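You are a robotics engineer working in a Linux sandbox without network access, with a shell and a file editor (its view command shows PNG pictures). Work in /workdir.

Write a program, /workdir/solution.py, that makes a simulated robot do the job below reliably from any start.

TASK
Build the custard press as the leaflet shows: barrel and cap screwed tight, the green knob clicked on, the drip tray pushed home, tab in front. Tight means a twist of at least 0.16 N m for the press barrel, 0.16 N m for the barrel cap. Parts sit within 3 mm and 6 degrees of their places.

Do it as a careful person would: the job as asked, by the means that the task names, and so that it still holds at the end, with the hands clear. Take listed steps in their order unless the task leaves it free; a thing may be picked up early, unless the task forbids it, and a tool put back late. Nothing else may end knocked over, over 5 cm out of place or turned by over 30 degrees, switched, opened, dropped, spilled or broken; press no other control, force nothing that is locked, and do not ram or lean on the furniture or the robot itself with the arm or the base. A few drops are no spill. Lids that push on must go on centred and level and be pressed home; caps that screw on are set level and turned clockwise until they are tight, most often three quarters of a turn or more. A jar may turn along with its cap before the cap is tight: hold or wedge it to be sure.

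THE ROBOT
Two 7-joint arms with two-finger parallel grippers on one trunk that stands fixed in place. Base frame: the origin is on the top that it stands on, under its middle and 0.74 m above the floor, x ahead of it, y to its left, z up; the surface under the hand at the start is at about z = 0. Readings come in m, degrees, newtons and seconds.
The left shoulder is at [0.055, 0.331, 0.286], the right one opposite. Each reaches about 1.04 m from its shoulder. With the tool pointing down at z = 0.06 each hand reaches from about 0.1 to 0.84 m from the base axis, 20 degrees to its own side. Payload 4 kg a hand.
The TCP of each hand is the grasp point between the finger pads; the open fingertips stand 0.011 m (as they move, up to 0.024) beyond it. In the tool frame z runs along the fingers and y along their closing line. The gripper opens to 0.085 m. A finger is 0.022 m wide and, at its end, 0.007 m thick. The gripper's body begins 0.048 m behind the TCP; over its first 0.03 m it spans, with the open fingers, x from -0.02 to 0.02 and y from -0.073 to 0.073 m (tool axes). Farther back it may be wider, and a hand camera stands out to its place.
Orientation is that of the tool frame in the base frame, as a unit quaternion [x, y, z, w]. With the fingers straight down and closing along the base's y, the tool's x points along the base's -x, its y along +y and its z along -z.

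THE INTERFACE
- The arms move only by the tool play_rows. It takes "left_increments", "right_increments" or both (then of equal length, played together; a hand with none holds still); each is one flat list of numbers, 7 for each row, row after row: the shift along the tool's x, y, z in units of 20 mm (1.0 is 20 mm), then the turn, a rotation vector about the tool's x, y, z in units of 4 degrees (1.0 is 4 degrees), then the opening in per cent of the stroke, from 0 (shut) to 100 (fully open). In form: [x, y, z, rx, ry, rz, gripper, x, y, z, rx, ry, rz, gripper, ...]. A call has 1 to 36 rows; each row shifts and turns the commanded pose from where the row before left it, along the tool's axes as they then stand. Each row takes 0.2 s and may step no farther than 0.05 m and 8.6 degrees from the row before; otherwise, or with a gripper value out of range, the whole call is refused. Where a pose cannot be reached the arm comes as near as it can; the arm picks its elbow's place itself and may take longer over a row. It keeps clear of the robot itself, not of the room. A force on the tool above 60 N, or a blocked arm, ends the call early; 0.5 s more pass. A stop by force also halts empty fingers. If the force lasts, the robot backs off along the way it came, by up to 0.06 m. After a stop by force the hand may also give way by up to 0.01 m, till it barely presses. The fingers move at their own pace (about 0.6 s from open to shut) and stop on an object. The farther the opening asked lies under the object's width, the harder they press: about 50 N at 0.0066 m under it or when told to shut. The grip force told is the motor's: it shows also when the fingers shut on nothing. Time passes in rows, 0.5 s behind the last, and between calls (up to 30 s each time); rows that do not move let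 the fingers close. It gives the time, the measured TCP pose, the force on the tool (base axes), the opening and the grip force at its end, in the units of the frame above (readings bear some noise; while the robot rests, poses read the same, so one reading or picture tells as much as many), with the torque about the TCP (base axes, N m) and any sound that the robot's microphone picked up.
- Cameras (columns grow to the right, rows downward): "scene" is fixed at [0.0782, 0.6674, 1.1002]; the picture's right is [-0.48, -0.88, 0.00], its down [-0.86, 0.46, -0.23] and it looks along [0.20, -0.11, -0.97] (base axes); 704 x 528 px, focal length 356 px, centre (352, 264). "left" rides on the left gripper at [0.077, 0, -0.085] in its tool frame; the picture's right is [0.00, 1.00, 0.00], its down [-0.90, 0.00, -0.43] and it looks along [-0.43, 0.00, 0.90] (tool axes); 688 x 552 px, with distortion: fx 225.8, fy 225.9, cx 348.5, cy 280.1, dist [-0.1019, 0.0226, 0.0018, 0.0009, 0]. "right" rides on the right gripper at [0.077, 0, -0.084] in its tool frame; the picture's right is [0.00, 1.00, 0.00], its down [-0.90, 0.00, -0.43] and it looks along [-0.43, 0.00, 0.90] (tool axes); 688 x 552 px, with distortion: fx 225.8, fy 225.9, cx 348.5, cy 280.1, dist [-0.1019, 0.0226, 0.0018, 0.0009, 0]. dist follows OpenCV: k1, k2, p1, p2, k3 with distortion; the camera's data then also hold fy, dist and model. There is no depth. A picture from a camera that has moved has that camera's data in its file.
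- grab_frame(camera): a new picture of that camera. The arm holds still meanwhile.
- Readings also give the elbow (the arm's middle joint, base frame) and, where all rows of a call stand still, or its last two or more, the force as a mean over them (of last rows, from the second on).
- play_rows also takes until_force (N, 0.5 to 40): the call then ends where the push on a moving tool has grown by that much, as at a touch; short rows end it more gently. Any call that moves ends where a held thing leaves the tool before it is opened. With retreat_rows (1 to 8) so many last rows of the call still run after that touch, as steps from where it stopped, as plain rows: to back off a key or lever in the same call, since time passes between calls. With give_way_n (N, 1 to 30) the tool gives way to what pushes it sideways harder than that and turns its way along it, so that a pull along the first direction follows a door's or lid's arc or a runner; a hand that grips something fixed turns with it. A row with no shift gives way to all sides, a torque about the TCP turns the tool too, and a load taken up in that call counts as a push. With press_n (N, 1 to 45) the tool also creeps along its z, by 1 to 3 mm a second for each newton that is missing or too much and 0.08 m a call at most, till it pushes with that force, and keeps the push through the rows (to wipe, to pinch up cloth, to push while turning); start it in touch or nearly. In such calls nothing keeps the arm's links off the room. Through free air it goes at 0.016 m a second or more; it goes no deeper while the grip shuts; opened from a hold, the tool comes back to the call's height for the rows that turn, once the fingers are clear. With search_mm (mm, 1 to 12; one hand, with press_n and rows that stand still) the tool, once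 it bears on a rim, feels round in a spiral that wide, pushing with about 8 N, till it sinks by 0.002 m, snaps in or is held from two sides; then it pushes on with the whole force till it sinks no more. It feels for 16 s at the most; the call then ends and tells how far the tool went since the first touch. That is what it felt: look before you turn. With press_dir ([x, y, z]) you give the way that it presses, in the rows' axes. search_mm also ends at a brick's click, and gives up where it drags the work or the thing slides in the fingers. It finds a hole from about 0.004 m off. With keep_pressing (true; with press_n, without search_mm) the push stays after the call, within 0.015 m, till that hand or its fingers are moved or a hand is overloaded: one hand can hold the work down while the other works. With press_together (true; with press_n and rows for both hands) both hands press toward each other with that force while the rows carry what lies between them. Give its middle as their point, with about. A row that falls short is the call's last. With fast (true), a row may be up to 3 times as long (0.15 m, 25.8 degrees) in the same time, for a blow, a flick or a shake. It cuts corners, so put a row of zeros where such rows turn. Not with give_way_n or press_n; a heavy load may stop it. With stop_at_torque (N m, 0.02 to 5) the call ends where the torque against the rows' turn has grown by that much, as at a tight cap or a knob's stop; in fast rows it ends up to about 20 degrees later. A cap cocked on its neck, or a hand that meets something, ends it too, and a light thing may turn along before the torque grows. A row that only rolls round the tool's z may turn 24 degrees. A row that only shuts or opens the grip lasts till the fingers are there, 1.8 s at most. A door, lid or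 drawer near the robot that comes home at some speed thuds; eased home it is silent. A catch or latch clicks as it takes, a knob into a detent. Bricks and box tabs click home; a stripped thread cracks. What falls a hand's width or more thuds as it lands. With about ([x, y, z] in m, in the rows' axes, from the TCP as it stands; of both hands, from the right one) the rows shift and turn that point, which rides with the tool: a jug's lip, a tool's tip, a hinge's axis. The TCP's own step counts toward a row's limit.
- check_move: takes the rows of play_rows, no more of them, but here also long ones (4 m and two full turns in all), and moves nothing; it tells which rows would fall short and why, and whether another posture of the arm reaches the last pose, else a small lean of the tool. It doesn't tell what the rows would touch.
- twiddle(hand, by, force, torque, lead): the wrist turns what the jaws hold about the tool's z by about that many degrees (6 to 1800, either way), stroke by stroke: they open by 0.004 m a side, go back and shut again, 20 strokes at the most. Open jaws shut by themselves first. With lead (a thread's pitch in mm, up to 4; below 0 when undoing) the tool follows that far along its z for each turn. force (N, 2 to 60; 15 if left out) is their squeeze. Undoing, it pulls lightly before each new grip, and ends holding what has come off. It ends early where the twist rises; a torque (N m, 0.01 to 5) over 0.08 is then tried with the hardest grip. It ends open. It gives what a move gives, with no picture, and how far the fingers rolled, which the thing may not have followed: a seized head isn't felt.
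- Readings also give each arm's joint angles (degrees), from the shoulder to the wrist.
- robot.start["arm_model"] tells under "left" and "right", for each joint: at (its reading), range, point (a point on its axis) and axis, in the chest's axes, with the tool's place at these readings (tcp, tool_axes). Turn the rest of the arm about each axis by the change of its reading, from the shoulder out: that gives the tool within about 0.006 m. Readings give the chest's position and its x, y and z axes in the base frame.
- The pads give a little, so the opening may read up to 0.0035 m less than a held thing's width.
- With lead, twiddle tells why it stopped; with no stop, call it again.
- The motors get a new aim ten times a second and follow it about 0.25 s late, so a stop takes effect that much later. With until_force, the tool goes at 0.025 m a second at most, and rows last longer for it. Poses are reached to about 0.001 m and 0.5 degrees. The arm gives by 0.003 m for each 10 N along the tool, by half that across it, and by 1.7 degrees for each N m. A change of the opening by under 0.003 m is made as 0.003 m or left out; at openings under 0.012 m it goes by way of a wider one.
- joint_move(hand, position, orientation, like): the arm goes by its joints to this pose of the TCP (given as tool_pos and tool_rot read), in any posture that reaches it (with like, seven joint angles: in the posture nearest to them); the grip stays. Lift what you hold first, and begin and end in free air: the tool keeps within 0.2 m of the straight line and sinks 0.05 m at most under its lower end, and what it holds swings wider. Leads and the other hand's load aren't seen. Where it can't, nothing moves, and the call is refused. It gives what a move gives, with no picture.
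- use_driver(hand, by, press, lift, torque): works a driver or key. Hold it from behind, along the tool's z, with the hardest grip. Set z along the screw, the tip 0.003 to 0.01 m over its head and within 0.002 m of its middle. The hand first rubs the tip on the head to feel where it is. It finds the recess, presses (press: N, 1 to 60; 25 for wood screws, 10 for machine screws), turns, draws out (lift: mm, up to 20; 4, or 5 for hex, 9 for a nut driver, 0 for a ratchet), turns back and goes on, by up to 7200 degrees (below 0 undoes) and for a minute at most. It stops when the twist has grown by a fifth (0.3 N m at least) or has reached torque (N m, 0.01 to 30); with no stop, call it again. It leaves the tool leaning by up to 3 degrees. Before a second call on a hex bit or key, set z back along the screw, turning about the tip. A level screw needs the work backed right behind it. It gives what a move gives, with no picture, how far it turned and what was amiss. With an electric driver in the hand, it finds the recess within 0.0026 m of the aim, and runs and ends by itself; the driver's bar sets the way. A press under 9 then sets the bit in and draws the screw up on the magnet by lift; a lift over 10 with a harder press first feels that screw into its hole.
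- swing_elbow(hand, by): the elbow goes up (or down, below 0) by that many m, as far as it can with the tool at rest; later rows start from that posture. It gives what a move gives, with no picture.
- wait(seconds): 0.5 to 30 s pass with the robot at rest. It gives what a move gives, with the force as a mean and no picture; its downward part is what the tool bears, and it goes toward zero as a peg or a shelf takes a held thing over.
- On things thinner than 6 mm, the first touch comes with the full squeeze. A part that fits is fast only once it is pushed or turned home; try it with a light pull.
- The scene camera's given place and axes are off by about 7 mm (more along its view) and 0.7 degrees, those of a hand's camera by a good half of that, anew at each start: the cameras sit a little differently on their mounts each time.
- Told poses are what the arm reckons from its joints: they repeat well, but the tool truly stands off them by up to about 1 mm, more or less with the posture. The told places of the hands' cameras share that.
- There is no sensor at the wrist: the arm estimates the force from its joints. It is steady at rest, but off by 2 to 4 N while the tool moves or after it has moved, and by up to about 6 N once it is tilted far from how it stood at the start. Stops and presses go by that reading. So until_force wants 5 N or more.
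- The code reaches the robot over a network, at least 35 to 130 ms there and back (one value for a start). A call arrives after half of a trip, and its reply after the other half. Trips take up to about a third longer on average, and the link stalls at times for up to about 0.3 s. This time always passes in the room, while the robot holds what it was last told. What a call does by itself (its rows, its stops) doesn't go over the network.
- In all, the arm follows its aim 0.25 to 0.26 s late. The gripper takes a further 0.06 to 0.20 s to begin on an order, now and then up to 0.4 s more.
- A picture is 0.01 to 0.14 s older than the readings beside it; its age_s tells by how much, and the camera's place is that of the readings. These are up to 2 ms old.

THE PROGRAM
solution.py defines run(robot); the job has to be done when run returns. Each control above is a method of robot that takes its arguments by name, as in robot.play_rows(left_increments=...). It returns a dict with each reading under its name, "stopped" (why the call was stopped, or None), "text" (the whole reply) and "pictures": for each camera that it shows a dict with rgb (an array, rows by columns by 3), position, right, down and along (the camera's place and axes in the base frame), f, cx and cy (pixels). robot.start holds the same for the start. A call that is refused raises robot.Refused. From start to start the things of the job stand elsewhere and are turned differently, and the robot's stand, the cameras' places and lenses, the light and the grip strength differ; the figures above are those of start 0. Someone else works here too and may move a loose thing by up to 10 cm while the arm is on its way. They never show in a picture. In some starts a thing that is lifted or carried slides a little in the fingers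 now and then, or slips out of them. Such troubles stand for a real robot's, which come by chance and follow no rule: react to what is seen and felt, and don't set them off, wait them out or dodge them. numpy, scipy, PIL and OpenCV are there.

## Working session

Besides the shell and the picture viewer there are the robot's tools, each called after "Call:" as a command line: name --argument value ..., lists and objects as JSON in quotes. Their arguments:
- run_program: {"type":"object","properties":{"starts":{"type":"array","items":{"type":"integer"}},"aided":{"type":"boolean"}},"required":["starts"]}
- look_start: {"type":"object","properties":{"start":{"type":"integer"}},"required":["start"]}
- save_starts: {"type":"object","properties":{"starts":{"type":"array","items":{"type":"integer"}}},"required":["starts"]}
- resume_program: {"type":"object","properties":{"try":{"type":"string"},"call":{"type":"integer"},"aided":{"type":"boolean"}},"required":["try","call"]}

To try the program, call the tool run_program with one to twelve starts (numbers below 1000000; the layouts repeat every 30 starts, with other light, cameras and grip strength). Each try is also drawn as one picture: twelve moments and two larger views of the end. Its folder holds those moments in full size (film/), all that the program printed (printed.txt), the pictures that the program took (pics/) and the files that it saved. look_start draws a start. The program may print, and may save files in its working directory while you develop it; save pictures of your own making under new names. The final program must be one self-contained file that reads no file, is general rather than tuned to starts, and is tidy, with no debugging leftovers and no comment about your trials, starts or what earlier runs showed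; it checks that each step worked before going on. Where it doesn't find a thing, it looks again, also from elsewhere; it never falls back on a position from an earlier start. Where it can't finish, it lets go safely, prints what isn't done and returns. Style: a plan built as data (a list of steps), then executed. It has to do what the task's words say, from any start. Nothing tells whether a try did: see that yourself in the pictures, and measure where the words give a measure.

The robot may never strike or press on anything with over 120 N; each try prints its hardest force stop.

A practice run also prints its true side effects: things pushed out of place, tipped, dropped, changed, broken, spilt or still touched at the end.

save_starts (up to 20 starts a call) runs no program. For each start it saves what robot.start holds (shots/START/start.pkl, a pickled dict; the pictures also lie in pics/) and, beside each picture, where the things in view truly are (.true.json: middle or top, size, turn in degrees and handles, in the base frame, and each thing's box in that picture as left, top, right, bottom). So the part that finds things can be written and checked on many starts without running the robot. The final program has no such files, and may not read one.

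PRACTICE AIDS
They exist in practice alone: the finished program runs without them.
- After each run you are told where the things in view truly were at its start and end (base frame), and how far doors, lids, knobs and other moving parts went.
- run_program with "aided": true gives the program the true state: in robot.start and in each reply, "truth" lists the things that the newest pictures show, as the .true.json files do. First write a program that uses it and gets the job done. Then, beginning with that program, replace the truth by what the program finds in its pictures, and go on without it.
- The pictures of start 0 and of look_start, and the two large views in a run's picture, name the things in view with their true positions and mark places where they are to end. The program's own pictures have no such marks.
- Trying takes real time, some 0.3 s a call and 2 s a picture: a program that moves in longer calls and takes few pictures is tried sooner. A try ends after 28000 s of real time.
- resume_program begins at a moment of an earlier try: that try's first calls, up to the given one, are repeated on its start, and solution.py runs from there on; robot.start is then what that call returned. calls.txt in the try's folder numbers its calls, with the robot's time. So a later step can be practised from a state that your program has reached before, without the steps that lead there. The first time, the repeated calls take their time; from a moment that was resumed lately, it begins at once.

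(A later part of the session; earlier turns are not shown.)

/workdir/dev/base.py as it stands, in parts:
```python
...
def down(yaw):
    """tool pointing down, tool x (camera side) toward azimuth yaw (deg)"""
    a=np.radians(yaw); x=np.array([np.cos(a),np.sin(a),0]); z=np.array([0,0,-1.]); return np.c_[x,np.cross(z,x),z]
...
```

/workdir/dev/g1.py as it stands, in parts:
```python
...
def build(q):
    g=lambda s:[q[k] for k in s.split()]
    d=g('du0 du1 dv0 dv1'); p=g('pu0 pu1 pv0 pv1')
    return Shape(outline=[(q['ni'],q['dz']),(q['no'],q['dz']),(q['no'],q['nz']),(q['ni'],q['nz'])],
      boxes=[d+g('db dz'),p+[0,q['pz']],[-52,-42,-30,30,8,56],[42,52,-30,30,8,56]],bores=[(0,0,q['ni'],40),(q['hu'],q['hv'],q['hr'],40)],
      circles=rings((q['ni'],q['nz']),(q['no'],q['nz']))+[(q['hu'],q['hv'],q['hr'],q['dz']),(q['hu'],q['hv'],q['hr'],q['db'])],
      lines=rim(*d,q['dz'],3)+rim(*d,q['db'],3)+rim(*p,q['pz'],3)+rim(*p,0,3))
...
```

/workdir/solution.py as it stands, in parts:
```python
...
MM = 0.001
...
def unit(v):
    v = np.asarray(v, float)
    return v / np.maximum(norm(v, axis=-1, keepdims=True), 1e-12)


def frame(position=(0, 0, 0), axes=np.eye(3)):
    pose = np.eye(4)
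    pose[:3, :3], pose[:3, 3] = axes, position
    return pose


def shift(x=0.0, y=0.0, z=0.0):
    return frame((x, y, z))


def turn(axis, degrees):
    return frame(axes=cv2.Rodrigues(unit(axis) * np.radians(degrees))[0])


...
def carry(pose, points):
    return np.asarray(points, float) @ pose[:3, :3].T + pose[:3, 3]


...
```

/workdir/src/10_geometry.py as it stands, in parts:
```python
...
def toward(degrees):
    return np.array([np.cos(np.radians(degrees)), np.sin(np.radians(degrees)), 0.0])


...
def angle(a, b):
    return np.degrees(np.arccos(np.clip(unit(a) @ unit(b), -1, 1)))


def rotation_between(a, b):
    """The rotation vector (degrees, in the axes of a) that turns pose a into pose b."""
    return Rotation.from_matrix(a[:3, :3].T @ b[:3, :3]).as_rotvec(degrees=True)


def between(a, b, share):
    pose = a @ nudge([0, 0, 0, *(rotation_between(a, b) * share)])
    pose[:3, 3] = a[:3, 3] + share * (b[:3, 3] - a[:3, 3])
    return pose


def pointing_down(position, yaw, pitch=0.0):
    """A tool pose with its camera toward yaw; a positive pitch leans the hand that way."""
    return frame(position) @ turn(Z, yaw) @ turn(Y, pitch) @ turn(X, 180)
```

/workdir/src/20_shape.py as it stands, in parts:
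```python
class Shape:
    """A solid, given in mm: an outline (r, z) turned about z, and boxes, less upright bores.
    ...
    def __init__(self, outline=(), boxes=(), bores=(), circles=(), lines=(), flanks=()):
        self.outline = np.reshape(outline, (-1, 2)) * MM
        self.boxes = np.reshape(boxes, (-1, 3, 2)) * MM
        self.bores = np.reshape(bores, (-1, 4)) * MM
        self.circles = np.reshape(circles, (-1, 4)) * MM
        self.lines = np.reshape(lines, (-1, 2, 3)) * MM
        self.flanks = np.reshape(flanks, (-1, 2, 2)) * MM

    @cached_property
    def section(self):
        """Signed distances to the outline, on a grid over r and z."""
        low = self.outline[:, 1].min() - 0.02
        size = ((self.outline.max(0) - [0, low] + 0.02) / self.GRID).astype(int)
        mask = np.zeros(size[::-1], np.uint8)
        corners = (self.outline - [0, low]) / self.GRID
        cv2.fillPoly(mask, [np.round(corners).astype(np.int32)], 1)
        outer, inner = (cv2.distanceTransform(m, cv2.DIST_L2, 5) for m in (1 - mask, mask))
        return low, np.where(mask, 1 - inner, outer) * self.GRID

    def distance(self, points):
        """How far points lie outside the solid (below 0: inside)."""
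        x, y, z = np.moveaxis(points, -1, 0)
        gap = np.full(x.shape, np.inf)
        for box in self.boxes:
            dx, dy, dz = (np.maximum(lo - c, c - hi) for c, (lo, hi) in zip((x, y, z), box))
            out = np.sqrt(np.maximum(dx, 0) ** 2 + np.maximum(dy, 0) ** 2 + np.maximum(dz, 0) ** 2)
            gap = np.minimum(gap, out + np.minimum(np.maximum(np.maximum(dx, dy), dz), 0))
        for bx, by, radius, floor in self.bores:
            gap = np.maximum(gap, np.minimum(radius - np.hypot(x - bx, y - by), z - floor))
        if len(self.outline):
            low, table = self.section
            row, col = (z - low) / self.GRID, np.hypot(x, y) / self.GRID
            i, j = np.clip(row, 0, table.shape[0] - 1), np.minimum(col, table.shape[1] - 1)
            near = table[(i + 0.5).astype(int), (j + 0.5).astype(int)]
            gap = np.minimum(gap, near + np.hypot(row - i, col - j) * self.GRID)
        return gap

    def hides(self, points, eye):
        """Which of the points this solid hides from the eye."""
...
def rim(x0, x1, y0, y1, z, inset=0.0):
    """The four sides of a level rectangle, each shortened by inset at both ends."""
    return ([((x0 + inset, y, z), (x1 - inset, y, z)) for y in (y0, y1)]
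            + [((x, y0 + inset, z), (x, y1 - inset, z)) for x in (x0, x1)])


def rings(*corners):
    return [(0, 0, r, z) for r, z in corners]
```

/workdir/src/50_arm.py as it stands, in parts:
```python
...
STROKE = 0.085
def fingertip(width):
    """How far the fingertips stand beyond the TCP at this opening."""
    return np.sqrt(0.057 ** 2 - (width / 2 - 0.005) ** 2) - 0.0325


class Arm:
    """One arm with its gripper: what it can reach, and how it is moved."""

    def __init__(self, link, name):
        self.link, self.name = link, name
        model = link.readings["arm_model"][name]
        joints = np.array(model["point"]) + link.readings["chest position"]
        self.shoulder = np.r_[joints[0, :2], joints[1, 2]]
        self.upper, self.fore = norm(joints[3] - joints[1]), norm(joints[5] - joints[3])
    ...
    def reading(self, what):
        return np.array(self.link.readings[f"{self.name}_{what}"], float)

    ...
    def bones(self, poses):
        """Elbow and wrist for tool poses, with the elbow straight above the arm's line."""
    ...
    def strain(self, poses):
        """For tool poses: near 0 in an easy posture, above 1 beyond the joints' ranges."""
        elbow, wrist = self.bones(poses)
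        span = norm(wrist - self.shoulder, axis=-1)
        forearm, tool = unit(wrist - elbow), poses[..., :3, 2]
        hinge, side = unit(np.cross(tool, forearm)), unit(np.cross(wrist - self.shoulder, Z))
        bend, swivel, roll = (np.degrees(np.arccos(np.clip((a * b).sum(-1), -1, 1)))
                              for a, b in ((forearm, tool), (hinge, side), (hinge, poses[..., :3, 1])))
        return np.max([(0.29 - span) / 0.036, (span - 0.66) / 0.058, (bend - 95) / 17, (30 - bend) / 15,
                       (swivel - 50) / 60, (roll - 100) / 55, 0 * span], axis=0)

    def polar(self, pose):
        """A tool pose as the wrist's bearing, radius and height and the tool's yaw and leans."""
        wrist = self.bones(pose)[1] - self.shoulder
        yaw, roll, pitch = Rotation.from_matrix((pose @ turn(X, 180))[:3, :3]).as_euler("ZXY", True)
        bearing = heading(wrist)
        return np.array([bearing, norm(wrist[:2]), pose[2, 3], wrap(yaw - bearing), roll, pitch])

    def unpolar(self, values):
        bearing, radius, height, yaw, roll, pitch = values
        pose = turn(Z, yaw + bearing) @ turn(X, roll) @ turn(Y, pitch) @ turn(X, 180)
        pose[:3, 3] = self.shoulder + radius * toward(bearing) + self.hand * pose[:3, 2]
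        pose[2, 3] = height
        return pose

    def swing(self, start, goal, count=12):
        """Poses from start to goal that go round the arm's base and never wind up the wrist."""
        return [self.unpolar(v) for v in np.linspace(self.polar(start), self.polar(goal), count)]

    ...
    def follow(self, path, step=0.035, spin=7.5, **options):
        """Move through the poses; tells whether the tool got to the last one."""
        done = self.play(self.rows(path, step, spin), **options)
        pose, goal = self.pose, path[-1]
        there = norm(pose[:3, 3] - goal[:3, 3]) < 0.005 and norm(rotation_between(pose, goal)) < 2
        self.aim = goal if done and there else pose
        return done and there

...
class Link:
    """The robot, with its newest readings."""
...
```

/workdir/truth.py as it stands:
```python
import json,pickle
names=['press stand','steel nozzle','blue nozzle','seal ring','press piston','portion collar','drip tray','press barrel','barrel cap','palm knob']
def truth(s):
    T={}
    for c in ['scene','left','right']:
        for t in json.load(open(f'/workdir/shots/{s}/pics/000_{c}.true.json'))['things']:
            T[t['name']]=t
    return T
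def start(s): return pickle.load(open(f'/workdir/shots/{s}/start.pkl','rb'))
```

```bash
cd /workdir && cat > build.sh <<'E'
#!/bin/bash
# usage: build.sh files... -> solution.py
out=/workdir/solution.py; : > $out
for f in "$@"; do cat $f >> $out; printf '\n\n' >> $out; done
python - <<'P'
s=open('/workdir/solution.py').read().rstrip()+'\n'
open('/workdir/solution.py','w').write(s); compile(s,'solution.py','exec')
P
E
chmod +x build.sh
cat > dev/e6.py <<'E'
import pickle,time
np.set_printoptions(precision=2,suppress=True,linewidth=160)
def run(robot):
    link=Link(robot); L,R=Arm(link,'left'),Arm(link,'right'); log=open('log.txt','w'); rng=np.random.default_rng(0); data=[]
    def go(a,g,h=0.3):
        up=a.aim.copy(); up[2,3]=max(up[2,3],h); up2=g.copy(); up2[2,3]=max(g[2,3],h)
        t=link.readings['time']
        ok=a.follow([up]+a.swing(up,up2)+[g]); print(a.name,ok,((a.pose-g)[:3,3]*1000).round(1),rotation_between(g,a.pose).round(2),a.reading('joint angles'),a.strain(g).round(2),link.readings['stopped'],round(link.readings['time']-t,1),file=log)
    go(R,R.unpolar([45,0.2,0.5,0,0,0]))
    go(L,L.unpolar([60,0.3,0.3,0,0,0]))
    for k in range(160):
        r=rng.uniform(0.09,0.65); g=pointing_down(np.r_[L.shoulder[:2],0]+r*toward(60)+Z*rng.choice([0.03,0.1,0.18]),60+rng.uniform(-175,175),rng.choice([0,0,rng.uniform(-90,45)]))
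        up=g.copy(); up[2,3]=0.3
        path=[L.aim]+L.swing(L.aim,up)[1:]+[between(up,g,0.5),g]
        rows=[[*(inv(a)@b)[:3,3]/0.02,*rotation_between(a,b)/4,100] for a,b in zip(path,path[1:])]
        try: rep=robot.check_move(left_increments=[float(v) for r in rows for v in r])
        except robot.Refused as e: print('refused',e,file=log); continue
        if k<2: print({a:b for a,b in rep.items()},file=log)
        data.append((path,rep['text']))
    pickle.dump(data,open('chk.pkl','wb'))
    B=np.r_[L.shoulder[:2],0]
    for r,z,yaw,p in [(0.3,0.03,0,0),(0.26,0.03,0,0),(0.26,0.03,90,0),(0.3,0.03,0,-20),(0.4,0.03,0,-30),(0.2,0.03,0,15),(0.15,0.03,0,25),(0.11,0.03,0,32),(0.11,0.03,180,-35),(0.2,0.03,90,25),(0.3,0.03,90,25),(0.3,0.03,-90,-40),(0.15,0.05,40,40)]:
        g=pointing_down(B+r*toward(105)+Z*z,105+min(yaw,165),p); print((r,z,yaw,p),file=log,end=' '); go(L,g,0.15)
E
./build.sh src/10_geometry.py src/50_arm.py dev/e6.py
```

```text
(no output)
```

Call:
run_program --starts '[2]'

```text
start 2: the program ran to its end; ended at 93 s after 175 calls; force stops 0; side effects: none; picture: runs/009_start2/film.png
truly, at the start (base frame, m): press stand middle [0.329, 0.243, 0.037], turned 141.0 degrees; steel nozzle middle [0.572, 0.225, 0.018], turned -56.0 degrees; blue nozzle middle [0.376, 0.584, 0.018], turned -59.0 degrees; seal ring middle [0.469, 0.413, 0.046], turned 45.0 degrees; press piston middle [0.103, 0.029, 0.062], turned -112.0 degrees; portion collar middle [0.385, 0.098, 0.01], turned -135.0 degrees; drip tray middle [0.179, 0.148, 0.018], turned -31.0 degrees; press barrel middle [0.27, 0.078, 0.048], turned 46.0 degrees; barrel cap middle [0.49, 0.287, 0.009], turned 31.0 degrees; palm knob middle [0.608, 0.365, 0.016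], turned 72.0 degrees; custard press leaflet middle [0.484, -0.068, 0.133], turned -130.0 degrees; nozzle holder middle [0.469, 0.413, 0.023], turned -135.0 degrees; fried spring roll middle [0.59, 0.668, 0.012], turned -51.0 degrees; small cracker sandwich middle [0.672, 0.587, 0.011], turned -130.0 degrees; custard pot middle [0.739, 0.52, 0.015], turned -135.0 degrees; pink snack box right inner wall middle [0.708, 0.706, 0.001], turned to 0.0 degrees (shut 90.0, open 0.0)
truly, at the end (base frame, m): press stand middle [0.329, 0.243, 0.037], turned 141.0 degrees; steel nozzle middle [0.572, 0.225, 0.018], turned -56.0 degrees; blue nozzle middle [0.376, 0.584, 0.018], turned -59.0 degrees; seal ring middle [0.469, 0.413, 0.046], turned 45.0 degrees; press piston middle [0.103, 0.029, 0.062], turned -112.0 degrees; portion collar middle [0.385, 0.098, 0.01], turned -135.0 degrees; drip tray middle [0.179, 0.148, 0.018], turned -31.0 degrees; press barrel middle [0.27, 0.078, 0.048], turned 46.0 degrees; barrel cap middle [0.49, 0.287, 0.009], turned 31.0 degrees; palm knob middle [0.608, 0.365, 0.016], turned 72.0 degrees
truly, parts that move: pink snack box right inner wall turns from 90 (shut) to 0 (open) degrees: 0 at the start, 0 to 0 on the way, 0 at the end
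```

```bash
cd /workdir && cut -c1-400 runs/009_start2/log.txt; python - <<'E'
import pickle
exec(open('src/10_geometry.py').read()); exec(open('src/50_arm.py').read())
np.set_printoptions(precision=2,suppress=True,linewidth=160)
from truth import *
class R: start=start(3)
L=Arm(Link(R),'left')
D=pickle.load(open('runs/009_start2/chk.pkl','rb'))
from collections import Counter
print(Counter(t[:40] for p,t in D).most_common(4))
for p,t in D:
    p=np.array(p); e,w=L.bones(p[-1]); 
    if 'short' in t and 'no row' not in t.lower(): print(L.polar(p[-1]),'span %.3f'%norm(w-L.shoulder),'bend %.0f'%angle(w-e,p[-1][:3,2]),L.strain(p).max().round(1),t[:130].replace('\n',' '))
E
```

```text
right True [ 0.3 -0.2  0.9] [-0.19  0.17 -0.03] [ 50.5 -13.    3.6  81.6   1.1 111.2  -1.6] 0.95 None 4.8
left True [-0.7  0.1 -0.2] [-0.31  0.08 -0.1 ] [-27.1  -1.   33.4 108.9   0.2  71.9   0.3] 0.0 None 4.4
{'stopped': None, 'text': 'every row is in reach', 'every row is in reach': '', 'pictures': {}}
{'stopped': None, 'text': 'every row is in reach', 'every row is in reach': '', 'pictures': {}}
(0.3, 0.03, 0, 0) left True [-0.4  0.2 -1.1] [ 0.18 -0.14  0.05] [-84.   34.   28.4 134.4 -46.2  21.4  47.4] 1.03 None 22.9
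(0.26, 0.03, 0, 0) left True [-0.   1.  -1.2] [ 0.09 -0.07  0.05] [-88.3  31.4  22.3 141.4 -51.4  14.6  53.2] 1.4 None 2.8
(0.26, 0.03, 90, 0) left True [ 0.4  0.6 -1. ] [ 0.03 -0.23  0.18] [-70.2  37.9  49.  142.2 -70.3  29.7 -14.8] 1.4 None 4.8
(0.3, 0.03, 0, -20) left False [ 0.2  1.1 98.7] [-0.11 -0.22  0.3 ] [-145.9   12.9  -46.6  144.8   59.4   12.   -59.9] 2.58 None 9.6
(0.4, 0.03, 0, -30) left True [0.6 0.6 0.7] [0.   0.1  0.02] [-136.4   50.   -44.6  143.4  139.1   46.4 -132.2] 2.17 None 3.7
(0.2, 0.03, 0, 15) left True [ 1.   0.4 -0.6] [ 0.16  0.11 -0.01] [-135.8   42.   -42.8  136.6   46.6   35.9  -51.6] 0.37 None 4.8
(0.15, 0.03, 0, 25) left True [0.6 0.3 0. ] [ 0.09  0.14 -0.25] [-136.5   46.9  -44.4  137.    42.4   42.   -50.3] 0.23 None 2.8
(0.11, 0.03, 0, 32) left True [ 1.1  0.5 -0.6] [ 0.07 -0.1  -0.07] [-135.2   50.5  -42.3  138.1   39.7   43.7  -48.9] 0.44 None 2.8
(0.11, 0.03, 180, -35) left True [ 0.7  0.2 -0.6] [ 0.   -0.13 -0.  ] [ -83.    42.9   17.4  137.9  -10.7   35.9 -159.7] 1.45 None 7.3
(0.2, 0.03, 90, 25) left True [-0.4  1.2 -0.1] [ 0.04 -0.04  0.04] [-155.    39.2  -22.6  144.8  -33.2   13.5  -26.1] 1.38 None 5.2
(0.3, 0.03, 90, 25) left True [0.6 0.4 0.2] [ 0.04 -0.04  0.04] [-142.5   40.   -18.8  128.9  -27.6   24.8  -41.8] 0.0 None 3.0
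(0.3, 0.03, -90, -40) left True [0.1 0.7 1. ] [0.38 0.06 0.08] [-168.2   56.8  -42.6  122.6    0.4   31.3  119.1] 1.24 None 7.6
(0.15, 0.05, 40, 40) left True [ 0.9  0.5 -0.6] [0.08 0.02 0.15] [-128.6   42.2   -0.8  129.5  -14.1   47.9   -3.8] 0.0 None 6.5
[('every row is in reach', 134), ('left hand would fall short: row 13 (row ', 9), ('left hand would fall short: row 12, 13 (', 8), ('left hand would fall short: row 11, 12, ', 5)]
[60.04  0.11  0.03 59.68 -0.    0.  ] span 0.118 bend 14 4.8 left hand would fall short: row 12, 13 (row 12: the arm would meet the robot's body; short by 0.101 m and 0.0 degrees; no clear po
[-90.34   0.07   0.1  159.21   0.   -48.12] span 0.075 bend 22 6.0 left hand would fall short: row 11, 12, 13 (row 11: joint 4 at its end (1 is at the shoulder); short by 0.011 m and 1.0 degrees; n
[ 60.06   0.17   0.1   -0.1    0.   -32.59] span 0.185 bend 31 2.9 left hand would fall short: row 13 (row 13: joint 4 at its end (1 is at the shoulder); short by 0.097 m and 0.0 degrees; no clear 
[161.01   0.1    0.03  48.59  -0.    40.67] span 0.106 bend 37 5.1 left hand would fall short: row 7, 8, 9, 10, 11, 12, 13 (row 7: the arm would meet the robot's body; short by 0.015 m and 11.0 deg
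[-142.77    0.1     0.03   11.19   -0.     39.22] span 0.103 bend 15 5.2 left hand would fall short: row 7, 8, 9, 10, 11, 12, 13 (row 7: the arm would meet the robot's body; short by 0.023 m and 9.0 degr
[99.59  0.12  0.1  96.89 -0.   21.02] span 0.158 bend 22 3.7 left hand would fall short: row 12, 13 (row 12: joint 4 at its end (1 is at the shoulder); short by 0.011 m and 0.0 degrees; no cl
[-61.99   0.23   0.18 162.03   0.   -86.17] span 0.249 bend 62 1.5 left hand would fall short: row 10, 11, 12, 13 (row 10: the arm would meet the robot's body; short by 0.013 m and 2.0 degrees; no 
[  49.85    0.22    0.03 -149.78    0.     21.07] span 0.219 bend 25 2.0 left hand would fall short: row 13 (row 13: joint 4 at its end (1 is at the shoulder); short by 0.063 m and 0.0 degrees; no clear 
[ 60.03   0.13   0.03 -79.18  -0.     0.  ] span 0.144 bend 15 4.1 left hand would fall short: row 12, 13 (row 12: joint 4 at its end (1 is at the shoulder); short by 0.01 m and 0.0 degrees; no cle
[ 55.32   0.15   0.1  172.07   0.   -10.37] span 0.190 bend 28 2.8 left hand would fall short: row 12, 13 (row 12: the arm would meet the robot's body; short by 0.045 m and 0.0 degrees; no clear po
[ 165.54    0.15    0.1  -146.9    -0.    -46.05] span 0.156 bend 29 3.7 left hand would fall short: row 12, 13 (row 12: the arm would meet the robot's body; short by 0.094 m and 0.0 degrees; no clear po
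[125.6    0.21   0.1   46.79   0.    42.55] span 0.217 bend 41 2.0 left hand would fall short: row 13 (row 13: joint 4 at its end (1 is at the shoulder); short by 0.063 m and 0.0 degrees; no clear 
[86.05  0.23  0.03 38.37  0.   21.21] span 0.232 bend 20 1.6 left hand would fall short: row 13 (row 13: joint 4 at its end (1 is at the shoulder); short by 0.02 m and 0.0 degrees; another po
[51.12  0.09  0.03 84.74  0.   -2.78] span 0.108 bend 13 5.1 left hand would fall short: row 11, 12, 13 (row 11: the arm would meet the robot's body; short by 0.014 m and 5.0 degrees; no clea
[60.03  0.13  0.1  27.96 -0.    0.  ] span 0.180 bend 19 3.1 left hand would fall short: row 13 (row 13: joint 4 at its end (1 is at the shoulder); short by 0.084 m and 0.0 degrees; no clear 
[60.03  0.14  0.03  6.91 -0.    0.  ] span 0.146 bend 15 4.0 left hand would fall short: row 12, 13 (row 12: joint 4 at its end (1 is at the shoulder); short by 0.016 m and 0.0 degrees; no cl
[ 60.04   0.11   0.03 155.72  -0.     0.  ] span 0.125 bend 14 4.6 left hand would fall short: row 12, 13 (row 12: the arm would meet the robot's body; short by 0.086 m and 0.0 degrees; no clear po
[ 60.03   0.15   0.03 -30.14  -0.    -0.  ] span 0.160 bend 12 3.6 left hand would fall short: row 13 (row 13: joint 4 at its end (1 is at the shoulder); short by 0.125 m and 0.0 degrees; no clear 
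[  60.04    0.1     0.1  -111.09   -0.      0.  ] span 0.157 bend 19 3.7 left hand would fall short: row 11, 12, 13 (row 11: the arm would meet the robot's body; short by 0.003 m and 2.0 degrees; no clea
[ 58.4    0.05   0.03   1.93  -0.   -65.25] span 0.138 bend 170 6.5 left hand would fall short: row 9, 10, 11, 12, 13 (row 9: joint 4 at its end (1 is at the shoulder); short by 0.001 m and 4.0 degr
[ 18.36   0.22   0.03  81.6    0.   -46.24] span 0.220 bend 54 1.9 left hand would fall short: row 13 (row 13: joint 4 at its end (1 is at the shoulder); short by 0.125 m and 0.0 degrees; no clear 
[ 60.02   0.21   0.03 -97.04  -0.     0.  ] span 0.218 bend 1 2.0 left hand would fall short: row 13 (row 13: joint 4 at its end (1 is at the shoulder); short by 0.054 m and 0.0 degrees; no clear 
[56.05  0.09  0.1  65.76  0.   -1.32] span 0.153 bend 19 3.8 left hand would fall short: row 11, 12, 13 (row 11: the arm would meet the robot's body; short by 0.017 m and 5.0 degrees; no clea
[ 60.04   0.09   0.1  -27.74  -0.    -0.  ] span 0.155 bend 19 3.8 left hand would fall short: row 12, 13 (row 12: the arm would meet the robot's body; short by 0.04 m and 0.0 degrees; no clear pos
[60.03  0.16  0.03 43.24 -0.    0.  ] span 0.165 bend 10 3.5 left hand would fall short: row 13 (row 13: joint 4 at its end (1 is at the shoulder); short by 0.132 m and 0.0 degrees; no clear 
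[ 60.04   0.1    0.18 -90.37   0.     0.  ] span 0.229 bend 53 1.7 left hand would fall short: row 11, 12, 13 (row 11: the arm would meet the robot's body; short by 0.005 m and 2.0 degrees; no clea
```

```bash
cd /workdir; ls -l --time-style=full-iso runs/008_start2 runs/008_start14 runs/009_start2 | awk '{print $7,$9}'; cat runs/008_start*/printed.txt; python - <<'E'
from truth import *
import numpy as np
m=start(3)['arm_model']
print(m['left']['range'],m['right']['range'])
for s in range(30):
    T=truth(s); l=T.get('custard press leaflet')
    if l: print(s,l['centre'],l['yaw'],l['size'],end=' | ')
seen={}
for s in range(30):
    for k,v in truth(s).items():
        if k not in names: seen[k]=v['size']
print(seen)
E
```

```text
 
 
00:00:00.000000000 calls.txt
04:00:39.859782242 film
00:00:00.000000000 film.png
04:00:34.831782468 log.txt
04:00:34.809518680 pics
04:00:34.831782468 printed.txt
04:00:34.831782468 shots.pkl
04:00:16.988538435 solution.py
 
 
 
00:00:00.000000000 calls.txt
04:00:40.599782209 film
00:00:00.000000000 film.png
04:00:35.480064492 log.txt
04:00:35.455984143 pics
04:00:35.480064492 printed.txt
04:00:35.480064492 shots.pkl
04:00:15.969523909 solution.py
 
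 
 
00:00:00.000000000 calls.txt
04:13:46.963746894 chk.pkl
04:14:45.143744281 film
00:00:00.000000000 film.png
04:14:38.207744593 log.txt
04:13:09.712457492 pics
04:13:09.659748569 printed.txt
04:13:09.388346691 solution.py
17
19
[[-175.0, 175.0], [-126.0, 126.0], [-175.0, 175.0], [2.0, 145.0], [-175.0, 175.0], [-117.0, 117.0], [-175.0, 175.0]] [[-175.0, 175.0], [-126.0, 126.0], [-175.0, 175.0], [2.0, 145.0], [-175.0, 175.0], [-117.0, 117.0], [-175.0, 175.0]]
2 [0.484, -0.068, 0.133] -130.0 [0.42, 0.193, 0.265] | 4 [0.614, 0.524, 0.133] -89.0 [0.42, 0.193, 0.265] | 5 [0.634, 0.073, 0.133] -131.0 [0.42, 0.193, 0.265] | 6 [0.596, 0.007, 0.133] -131.0 [0.42, 0.193, 0.265] | 7 [0.559, 0.351, 0.133] -88.0 [0.42, 0.193, 0.265] | 9 [0.628, 0.018, 0.133] -135.0 [0.42, 0.193, 0.265] | 10 [0.511, -0.072, 0.133] -138.0 [0.42, 0.193, 0.265] | 11 [0.625, 0.295, 0.133] -90.0 [0.42, 0.193, 0.265] | 13 [0.564, -0.006, 0.133] -141.0 [0.42, 0.193, 0.265] | 15 [0.548, -0.025, 0.133] -136.0 [0.42, 0.193, 0.265] | 16 [0.581, 0.018, 0.133] -129.0 [0.42, 0.193, 0.265] | 17 [0.548, -0.019, 0.133] -140.0 [0.42, 0.193, 0.265] | 18 [0.665, 0.079, 0.133] -137.0 [0.42, 0.193, 0.265] | 19 [0.565, 0.177, 0.133] -94.0 [0.42, 0.193, 0.265] | 20 [0.628, 0.385, 0.133] -91.0 [0.42, 0.193, 0.265] | 21 [0.625, 0.289, 0.133] -89.0 [0.42, 0.193, 0.265] | 22 [0.622, 0.084, 0.133] -131.0 [0.42, 0.193, 0.265] | 23 [0.615, 0.026, 0.133] -134.0 [0.42, 0.193, 0.265] | 24 [0.644, 0.062, 0.133] -136.0 [0.42, 0.193, 0.265] | 26 [0.479, -0.098, 0.133] -133.0 [0.42, 0.193, 0.265] | 27 [0.541, -0.053, 0.133] -135.0 [0.42, 0.193, 0.265] | 29 [0.626, 0.081, 0.133] -139.0 [0.42, 0.193, 0.265] | Traceback (most recent call last):
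  File "<stdin>", line 11, in <module>
KeyError: 'size'
```

```bash
cd /workdir
cat > src/30_parts.py <<'E'
# ----------------------------------------------------------------------------
# The things of the job. Sizes in this section are in mm.
# ----------------------------------------------------------------------------

class Part:
    """A kind of thing: its shape and colour, the tilts it can rest at and where it is held.

    A pinch is a point (x, y, z), the yaw of the hand there, the width between the pads
    and how far the fingertips should reach past the point.
    """

    def __init__(self, name, shape, colour, pinches=(), tilts=(0,)):
        self.name, self.shape, self.colour, self.pinches, self.tilts = name, shape, colour, pinches, tilts
        self.round = not len(shape.boxes)

    def resting(self, tilt):
        """The pose on the table at this tilt, with the part's middle over the origin."""
        pose = turn(Y, tilt) @ frame(-self.shape.middle if tilt else (0, 0, 0))
        return shift(z=-carry(pose, self.shape.skin)[:, 2].min()) @ pose


def nozzle(name, colour):
    return Part(name, Shape(
        outline=[(6, 0), (8, 0), (14, 12), (14, 25), (23.5, 25), (23.5, 33), (15, 33), (15, 36), (11, 36), (11, 12)],
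        circles=rings((23.5, 33), (23.5, 25), (15, 36), (11, 36), (8, 0)),
        flanks=[((8, 0), (14, 12)), ((14, 12), (14, 25)), ((23.5, 25), (23.5, 33))]),
        colour, pinches=[(0, 0, 31, 0, 47, 6)], tilts=(0, 58, 180))


STEEL_NOZZLE, BLUE_NOZZLE = nozzle("steel nozzle", "metal"), nozzle("blue nozzle", "blue")

STAND = Part("stand", Shape(
    outline=[(15.5, 60), (22.9, 60), (22.9, 74), (15.5, 74)],
    boxes=[((-62, 75), (-100, 50), (0, 10.5)), ((-54, 116), (-36, 36), (58.5, 66)),
           ((-52, -42), (-30, 30), (10, 59)), ((42, 52), (-30, 30), (10, 59)),
           ((-45.5, -40.6), (-61, 45), (10, 17)), ((40.6, 45.5), (-61, 45), (10, 17)),
           ((-41, 41), (41.5, 45), (10, 17))],
    bores=[(0, 0, 15.5, 30), (86, 0, 14.6, 30)],
    circles=[*rings((22.9, 74), (15.5, 74)), (86, 0, 14.6, 66)],
    lines=rim(-62, 75, -100, 50, 10.5, 4) + rim(-54, 116, -36, 36, 66, 4)), "cream")

TRAY = Part("drip tray", Shape(
    boxes=[((-39, 39), (-41, 41), (0, 2)), ((-15.5, 15.5), (-44, -41), (0, 36)),
           ((-39, -36.5), (-41, 41), (0, 14)), ((36.5, 39), (-41, 41), (0, 14)),
           ((-39, 39), (-41, -38.5), (0, 14)), ((-39, 39), (38.5, 41), (0, 14))],
    lines=[*rim(-39, 39, -41, 41, 14, 5), *rim(-39, 39, -41, 41, 0, 5), *rim(-15.5, 15.5, -44, -41, 36),
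           *[((x, -42.5, 15), (x, -42.5, 35)) for x in (-15.5, 15.5)]]),
    "metal", pinches=[(0, -42.5, 30, yaw, 31 if yaw % 180 else 3, 9) for yaw in (0, 90, 180, 270)])

RING = Part("seal ring", Shape(
    outline=[(16, 0), (23.5, 0), (23.5, 6), (16, 6)],
    circles=rings((23.5, 6), (23.5, 0), (16, 6), (16, 0))), "red", pinches=[(0, 0, 4, 0, 41.5, 3)])

BARREL = Part("barrel", Shape(
    outline=[(25.5, 0), (30, 0), (30, 29), (23.3, 29), (23.3, 86), (24, 86), (24, 95), (21.2, 95), (21.2, 21),
             (25.5, 21)],
    circles=rings((30, 0), (30, 29), (24, 95), (21.2, 95)),
    flanks=[((30, 0), (30, 29)), ((23.3, 29), (23.3, 86))]),
    "white", pinches=[(0, 0, 72, 0, 48, 12)], tilts=(0, 95, 180))

PISTON = Part("piston", Shape(
    outline=[(0, 0), (20.5, 0), (20.5, 12), (5, 12), (5, 124), (0, 124)],
    circles=rings((20.5, 0), (20.5, 12), (5, 124)), flanks=[((20.5, 0), (20.5, 12)), ((5, 14), (5, 124))]),
    "white", pinches=[(0, 0, 108, 0, 10, 12), (0, 0, 55, 0, 10, 8)], tilts=(0, 98))

CAP = Part("barrel cap", Shape(
    outline=[(25.5, 0), (29.5, 0), (29.5, 18), (5.8, 18), (5.8, 13), (25.5, 13)],
    circles=rings((29.5, 0), (29.5, 18), (5.8, 18)), flanks=[((29.5, 0), (29.5, 18))]),
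    "black", pinches=[(0, 0, 14, 0, 59, 9)], tilts=(0, 180))

COLLAR = Part("collar", Shape(
    outline=[(5.8, 0), (12, 0), (12, 20), (5.8, 20)],
    circles=rings((12, 0), (12, 20), (5.8, 20), (5.8, 0)), flanks=[((12, 0), (12, 20))]),
    "orange", pinches=[(0, 0, 14, 0, 24, 8)], tilts=(0, 90))

KNOB = Part("knob", Shape(
    outline=[(5.2, 0), (11.6, 0), (11.6, 15), (21, 19), (21, 28), (16, 32), (0, 32), (0, 14), (5.2, 14)],
    circles=rings((11.6, 0), (21, 19), (21, 28), (16, 32)), flanks=[((11.6, 0), (11.6, 15)), ((21, 19), (21, 28))]),
    "green", pinches=[(0, 0, 25, 0, 42, 7)], tilts=(0, 64, 180))

HOLDER = Part("ring holder", Shape(
    outline=[(0, 30), (19.5, 30), (19.5, 43), (14, 43), (14, 46), (0, 46)],
    boxes=[((-100, 100), (-30, 30), (0, 36))],
    circles=[(x, 0, 15, 36) for x in (-68, 68)], lines=rim(-100, 100, -30, 30, 36, 3)), "wood")

LEAFLET = Part("leaflet", Shape(
    boxes=[((-215, 215), (-100 + 24 * i, 110), (0, 33.5 * (i + 1))) for i in range(8)],
    lines=[((-205, -96, 0), (205, -96, 0)), *[((x, -96, 0), (x, 10, 146)) for x in (-210, 210)]]), "white")
E
python - <<'E'
s=open('/workdir/src/20_shape.py').read()
s=s.replace('''    def distance(self, points):''','''    @cached_property
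    def skin(self):
        """Points spread over the surface."""
        points = [np.zeros((0, 3))]
        for a, b in zip(self.outline, np.roll(self.outline, -1, 0)):
            for radius, z in np.linspace(a, b, int(norm(b - a) / 0.007) + 1, False):
                turns = np.linspace(0, 2 * np.pi, 4 * int(radius / 0.005) + 4, False)
                points.append(np.c_[radius * np.cos(turns), radius * np.sin(turns), z + 0 * turns])
        for box in self.boxes:
            step = max(0.01, np.ptp(box, axis=1).max() / 12)
            points.append(list(itertools.product(*(np.linspace(lo, hi, int((hi - lo) / step) + 2) for lo, hi in box))))
        points = np.vstack(points)
        return points[np.abs(self.distance(points)) < 0.6 * MM]

    @cached_property
    def middle(self):
        return (self.skin.min(0) + self.skin.max(0)) / 2

    @cached_property
    def radius(self):
        return norm(self.skin - self.middle, axis=1).max()

    def distance(self, points):''')
open('/workdir/src/20_shape.py','w').write(s)
s=open('/workdir/src/50_arm.py').read()
old=s[s.index("        forearm, tool = unit"):s.index("    def polar")]
new='''        forearm, tool = unit(wrist - elbow), poses[..., :3, 2]
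        side = unit(np.cross(wrist - self.shoulder, Z))
        hinge = unit(np.cross(tool, forearm) + 0.3 * side)
        bend, swivel, roll = (np.degrees(np.arccos(np.clip((a * b).sum(-1), -1, 1)))
                              for a, b in ((forearm, tool), (hinge, side), (hinge, poses[..., :3, 1])))
        out = wrist[..., :2] - self.shoulder[:2]
        bearing = np.abs(np.degrees(np.arctan2(out[..., 1], out[..., 0])))
        return np.max([(0.29 - span) / 0.036, (span - 0.66) / 0.058, (0.22 - norm(out, axis=-1)) / 0.06,
                       (bearing - 100) / 35, (bend - 95) / 17, (30 - bend) / 35, (swivel - 40) / 50,
                       (roll - 90) / 62, 0 * span], axis=0)

'''
s=s.replace(old,new)
s=s.replace('''class Arm:''','''def hand_spheres(width):
    """Spheres (x, y, z, radius; tool axes) that cover the pads, and those that cover the rest."""
    tip, half, knuckle = fingertip(width) / MM, width / 2 / MM, 50 + 130 * width
    pads = [(x, half + y, tip - 1.5, 1.5) for x in (-9.5, -3, 3, 9.5) for y in (1.5, 5.5)]
    pads += [(x, half + 7, tip - back, 7) for x in (-4.5, 4.5) for back in (10, 20, 30)]
    body = [(x, y, z, 13) for x in (-8, 8) for y, z in
            ((half + 14, tip - 46), ((half + 14 + knuckle) / 2, tip / 2 - 53), (knuckle, -60), (knuckle, -80))]
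    body += [(0, 14, -68, 22), (-42, 4, -98, 21), (82, 8, -98, 21), (58, 28, -148, 28), (52, 0, -125, 28)]
    body += [(0, 0, -z, 42 if z < 200 else 48) for z in range(115, 330, 35)]
    return [np.vstack([group, np.multiply(group, [1, -1, 1, 1])]) * MM for group in (pads, body)]


class Arm:''')
open('/workdir/src/50_arm.py','w').write(s)
E
cat > src/60_planner.py <<'E'
# ----------------------------------------------------------------------------
# Choosing grips and ways
# ----------------------------------------------------------------------------

POLE = (np.array([-0.05, 0.0]), 0.045)
POLE_FOOT = Shape(outline=[(0, 0), (62, 0), (62, 30), (45, 110), (0, 110)])
WALL = Shape(boxes=[((-900, 900), (130, 400), (0, 900))])
HOVER = 0.06


class Grip:
    """A way to hold a part: the tool's pose in the part's frame, and the width held."""

    def __init__(self, pose, width, cost):
        self.pose, self.width, self.cost = pose, width, cost
        self.opening = min(STROKE, width + 0.016)


def grips(part):
    for rank, (x, y, z, yaw, width, reach) in enumerate(part.pinches):
        for pitch, share in itertools.product((0, *range(-95, 100, 10)), (1, 0.5)):
            pose = pointing_down(np.array([x, y, z]) * MM, yaw, pitch)
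            pose = pose @ shift(z=share * reach * MM - fingertip(width * MM))
            cost = abs(pitch) / 25 + (pitch != 0) + 1.5 * (1 - share) + 0.7 * (rank % 2)
            yield Grip(pose, width * MM, cost)


def spun(part, pose):
    """The poses that are as good as this one: a round part may be turned about its axis."""
    return np.array([pose @ turn(Z, spin) for spin in range(0, 360 if part.round else 1, 10)])


class Planner:
    """Rates tool poses by reach and by room, among the things whose poses are known."""

    def __init__(self, arm, poses):
        self.arm, self.poses = arm, poses
        self.clutter = None

    def room(self, centres, radii, skip=()):
        """The least gap of each set of spheres to the things."""
        solids = [(part.shape, pose) for part, pose in self.poses.items() if part not in skip]
        solids += [(POLE_FOOT, np.eye(4))] + [(WALL, self.poses[part]) for part in self.poses if part is LEAFLET]
        radii = np.broadcast_to(radii, centres.shape[:-1])
        gaps = np.minimum(norm(centres[..., :2] - POLE[0], axis=-1) - POLE[1] - radii, 0.04)
        for shape, pose in solids:
            near = norm(centres - carry(pose, shape.middle), axis=-1) < shape.radius + radii + 0.04
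            if near.any():
                gaps[near] = np.minimum(gaps[near], shape.distance(carry(inv(pose), centres[near])) - radii[near])
        return gaps.min(-1)

    def gaps(self, tools, opening, skip=(), load=None):
        """For tool poses: the gaps to the things and to the table, and how deep they go into clutter.

        The load is a held part with its pose in the tool's frame.
        """
        spheres = np.vstack(hand_spheres(opening))
        if load:
            skin = carry(load[1], load[0].shape.skin)
            skin = skin[::len(skin) // 80 + 1]
            spheres = np.vstack([spheres, np.c_[skin, np.full(len(skin), 2 * MM)]])
        centres = np.einsum("nij,kj->nki", tools[:, :3, :3], spheres[:, :3]) + tools[:, None, :3, 3]
        elbow, wrist = self.arm.bones(tools)
        centres = np.concatenate([centres, np.linspace(wrist, elbow, 6, axis=1)[:, 1:4]], 1)
        radii = np.r_[spheres[:, 3], [0.055] * 3]
        depth = self.clutter.depth(centres, radii) if self.clutter else np.zeros(len(tools))
        return self.room(centres, radii, skip), (centres[..., 2] - radii).min(1), depth

    def rate(self, tools, opening, part=None, rise=HOVER):
        """The cost of working at each tool pose, coming along the tool and leaving upward."""
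        offsets = [tools @ shift(z=-back) for back in (0, 0.015, 0.035, HOVER)]
        offsets += [shift(z=up) @ tools for up in (0.02, rise)]
        strain = np.max([self.arm.strain(offsets[i]) for i in (0, 3, 5)], axis=0)
        cost = np.full(len(tools), np.inf)
        good = (strain < 1) & (tools[:, 2, 2] < 0.1)
        if good.any():
            gap, height, depth = (values.reshape(len(offsets), -1) for values in
                                  self.gaps(np.vstack([o[good] for o in offsets]), opening, (part,)))
            gap, lean = gap.min(0), 1 + tools[good, 2, 2]
            cost[good] = np.where((gap > 0.5 * MM) & (height.min(0) > 0.5 * MM), 0, np.inf)
            cost[good] += 2 * strain[good] ** 2 + 3 * np.maximum(1 - gap / 0.015, 0) ** 2 + 150 * depth.max(0) + lean
        return cost

    def transfers(self, part, targets, rise=HOVER, steepest=95):
        """Ways to bring the part to one of the targets, the best first: cost, grip, pick and place."""
        ways = []
        for grip in grips(part):
            body = hand_spheres(grip.width)[1]
            if (angle(grip.pose[:3, 2], -Z) > steepest + 1
                    or (part.shape.distance(carry(grip.pose, body[:, :3])) - body[:, 3]).min() < 2 * MM):
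                continue
            if sum(way[0] < grip.cost for way in ways) > 3:
                continue
            picks = spun(part, self.poses[part]) @ grip.pose
            first = self.rate(picks, grip.opening, part)
            if np.isfinite(first.min()):
                places = np.vstack([spun(part, target) for target in targets]) @ grip.pose
                second = self.rate(places, grip.width + 0.008, part, rise)
                ways.append((grip.cost + first.min() + second.min(), grip,
                             picks[first.argmin()], places[second.argmin()]))
        return sorted((way for way in ways if np.isfinite(way[0])), key=lambda way: way[0])

    def route(self, start, goal, opening, load=None):
        """A way from start to goal: up, round the arm's base as low as there is room, and down."""
        skip = load[:1] if load else ()
        best = None
        for level in np.arange(min(start[2, 3], goal[2, 3]), 0.44, 0.02):
            ends = [shift(z=max(0, level - pose[2, 3])) @ pose for pose in (start, goal)]
            swing = np.array(self.arm.swing(*ends, 25))
            gap, height, depth = self.gaps(swing, opening, skip, load)
            wanted = np.minimum(0.02, np.minimum(gap[0], gap[-1]) + 0.004 * np.minimum(np.arange(25), np.arange(25)[::-1]))
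            lack = max((wanted - 0.001 - gap).max(), (0.01 - height).max(), depth[2:-2].max(),
                       (self.arm.strain(swing).max() - 1.05) / 50)
            if best is None or lack < best[0]:
                best = (lack, [*swing[::2], goal])
            if lack <= 0:
                break
        return best[1]
E
cat > dev/tw.py <<'E'
import sys; sys.path.insert(0,'/workdir')
import truth as _tr
TN={STAND:'press stand',STEEL_NOZZLE:'steel nozzle',BLUE_NOZZLE:'blue nozzle',RING:'seal ring',PISTON:'press piston',COLLAR:'portion collar',TRAY:'drip tray',BARREL:'press barrel',CAP:'barrel cap',KNOB:'palm knob',HOLDER:'nozzle holder',LEAFLET:'custard press leaflet'}
def tpose(part,t):
    c=np.array(t['centre']); P=frame(c)@turn(Z,t['yaw'])
    if t['tilt']>20: P=P@turn(Y,t['tilt'])
    off={STAND:(0.027,-0.025,0.037),TRAY:(0,-0.0015,0.018),LEAFLET:(0,0,0.133)}.get(part,(0,0,t['size'][2]/2))
    return P@frame(-np.array(off))
def tworld(s):
    T=_tr.truth(s%30)
    return {p:tpose(p,T[n]) for p,n in TN.items() if n in T}
E
cat > dev/p1.py <<'E'
import time
for f in ('10_geometry','20_shape','30_parts','50_arm','60_planner'): exec(open(f'/workdir/src/{f}.py').read())
exec(open('/workdir/dev/tw.py').read())
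SEAT={TRAY:shift(0,-.018,.0115),STEEL_NOZZLE:shift(z=.053),BLUE_NOZZLE:shift(.086,0,.045),RING:shift(z=.086),BARREL:shift(z=.070),PISTON:shift(z=.088),CAP:shift(z=.152),COLLAR:shift(z=.168),KNOB:shift(z=.2)}
class R: start=_tr.start(3)
L=Arm(Link(R),'left')
for s in range(30):
    t=time.time(); W=tworld(s); P=Planner(L,W); out=[]
    for part,seat in SEAT.items():
        if part not in W: out.append('?'); continue
        T=W[STAND]@seat; w=P.transfers(part,[T])
        out.append('%s %.1f/%d'%(part.name[:6],w[0][0],angle(w[0][1].pose[:3,2],-Z)+.5) if w else part.name[:6].upper()+' NONE')
        W[part]=T
    print(s,' | '.join(out),'%.0fs'%(time.time()-t))
E
python dev/p1.py
```

```text
0 drip t 2.1/0 | steel  0.7/0 | blue n 1.2/0 | seal r 1.8/0 | barrel 4.3/45 | piston 1.3/5 | barrel 0.4/0 | collar 3.4/15 | knob 0.0/0 3s
1 DRIP T NONE | steel  2.0/5 | blue n 3.0/5 | seal r 3.0/0 | barrel 2.2/25 | piston 0.0/0 | barrel 0.4/0 | collar 1.4/0 | knob 0.0/0 2s
2 drip t 3.9/5 | steel  0.7/0 | blue n 3.1/5 | seal r 2.1/0 | barrel 0.0/0 | piston 0.0/0 | barrel 0.4/0 | collar 1.3/0 | knob 0.0/0 2s
3 drip t 6.6/15 | steel  0.7/0 | blue n 2.9/5 | seal r 2.1/0 | barrel 0.6/0 | piston 0.0/0 | barrel 0.4/0 | collar 1.3/0 | knob 0.0/0 3s
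4 drip t 3.2/15 | steel  2.5/15 | blue n 1.3/0 | seal r 1.8/0 | barrel 0.2/0 | piston 0.0/0 | barrel 0.4/0 | collar 1.3/0 | knob 0.0/0 4s
5 drip t 6.4/15 | steel  2.5/15 | blue n 4.4/25 | seal r 2.1/0 | barrel 0.0/0 | piston 2.3/25 | barrel 0.4/0 | collar 1.6/0 | knob 0.0/0 3s
6 DRIP T NONE | steel  1.9/0 | blue n 4.4/25 | seal r 2.9/0 | barrel 0.0/0 | piston 0.0/0 | barrel 0.4/0 | collar 1.3/0 | knob 0.0/0 3s
7 DRIP T NONE | steel  3.9/35 | blue n 1.2/0 | seal r 4.3/15 | barrel 0.0/0 | piston 0.0/0 | barrel 2.0/5 | collar 5.4/35 | knob 0.0/0 3s
8 DRIP T NONE | steel  0.7/0 | blue n 1.2/0 | seal r 2.1/0 | barrel 0.0/0 | piston 0.0/0 | barrel 0.4/0 | collar 3.4/15 | knob 0.0/0 2s
9 DRIP T NONE | steel  0.9/0 | blue n 4.4/25 | seal r 2.1/0 | barrel 0.0/0 | piston 0.0/0 | barrel 0.4/0 | collar 1.5/0 | knob 0.0/0 2s
10 DRIP T NONE | steel  0.8/0 | blue n 1.2/0 | seal r 2.1/0 | barrel 0.0/0 | piston 0.8/0 | barrel 0.4/0 | collar 1.3/0 | knob 0.0/0 3s
11 DRIP T NONE | steel  0.7/0 | blue n 1.2/0 | seal r 5.2/25 | barrel 0.0/0 | piston 0.0/0 | barrel 0.4/0 | collar 1.8/0 | knob 0.1/0 2s
12 drip t 3.0/0 | steel  0.7/0 | blue n 1.2/0 | seal r 1.8/0 | barrel 0.1/0 | piston 0.0/0 | barrel 0.4/0 | collar 5.3/35 | knob 0.0/0 2s
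13 drip t 1.5/0 | steel  0.8/0 | blue n 3.6/15 | seal r 2.1/0 | barrel 0.1/0 | piston 1.9/15 | barrel 0.4/0 | collar 1.3/0 | knob 0.0/0 3s
14 DRIP T NONE | steel  4.7/45 | blue n 4.3/15 | seal r 3.3/0 | BARREL NONE | piston 2.8/35 | barrel 0.5/0 | collar 1.6/0 | knob 0.0/0 2s
15 drip t 2.1/0 | steel  0.7/0 | blue n 3.5/5 | seal r 2.1/0 | barrel 1.2/5 | piston 0.0/0 | barrel 0.4/0 | collar 4.3/25 | knob 0.0/0 2s
16 drip t 1.7/0 | steel  3.2/25 | blue n 1.2/0 | seal r 2.1/0 | barrel 5.7/85 | piston 0.0/0 | barrel 0.4/0 | collar 1.3/0 | knob 0.0/0 3s
17 drip t 6.3/15 | steel  0.9/0 | blue n 1.2/0 | seal r 2.1/0 | barrel 0.0/0 | piston 0.0/0 | barrel 0.4/0 | collar 1.3/0 | knob 0.0/0 3s
18 DRIP T NONE | steel  5.8/15 | blue n 1.2/0 | seal r 2.1/0 | barrel 0.2/0 | piston 0.0/0 | barrel 0.4/0 | collar 4.1/15 | knob 0.0/0 3s
19 drip t 1.4/0 | steel  3.9/35 | blue n 3.1/5 | seal r 5.5/25 | barrel 0.0/0 | piston 0.0/0 | barrel 0.7/0 | collar 1.3/0 | knob 0.2/0 2s
20 DRIP T NONE | steel  0.7/0 | blue n 5.4/35 | seal r 2.1/0 | barrel 0.0/0 | piston 0.0/0 | barrel 0.4/0 | collar 3.5/15 | knob 0.0/0 2s
21 drip t 4.6/5 | ? | blue n 5.4/35 | seal r 0.9/0 | barrel 0.0/0 | piston 1.4/5 | barrel 1.0/0 | collar 4.6/25 | knob 0.0/0 2s
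22 drip t 4.1/5 | steel  0.7/0 | blue n 1.2/0 | seal r 2.1/0 | barrel 0.1/0 | piston 0.0/0 | barrel 0.4/0 | collar 1.3/0 | knob 0.0/0 3s
23 drip t 1.7/0 | steel  2.5/15 | blue n 1.4/0 | seal r 2.1/0 | barrel 5.2/65 | piston 1.7/15 | barrel 0.4/0 | collar 5.3/35 | knob 0.0/0 3s
24 drip t 2.1/0 | steel  1.0/0 | blue n 1.2/0 | seal r 2.1/0 | barrel 2.2/25 | piston 0.0/0 | barrel 0.4/0 | collar 1.3/0 | knob 0.0/0 3s
25 drip t 2.3/5 | steel  0.7/0 | blue n 1.2/0 | seal r 1.8/0 | barrel 6.1/95 | piston 2.3/25 | barrel 0.4/0 | collar 2.0/0 | knob 0.0/0 3s
26 DRIP T NONE | steel  3.2/25 | blue n 1.2/0 | seal r 2.1/0 | barrel 1.7/15 | piston 0.0/0 | barrel 0.4/0 | collar 1.4/0 | knob 0.0/0 3s
27 DRIP T NONE | steel  3.9/15 | blue n 1.2/0 | seal r 2.2/0 | barrel 0.4/0 | piston 0.0/0 | barrel 0.4/0 | collar 1.6/0 | knob 0.0/0 3s
28 drip t 5.9/15 | steel  1.6/0 | blue n 1.3/0 | seal r 1.8/0 | barrel 2.8/35 | piston 0.0/0 | barrel 0.4/0 | collar 1.3/0 | knob 0.0/0 3s
29 DRIP T NONE | steel  2.5/15 | blue n 2.5/0 | seal r 4.3/15 | barrel 1.6/5 | piston 0.7/0 | barrel 1.1/0 | collar 2.2/0 | knob 0.7/0 3s
```

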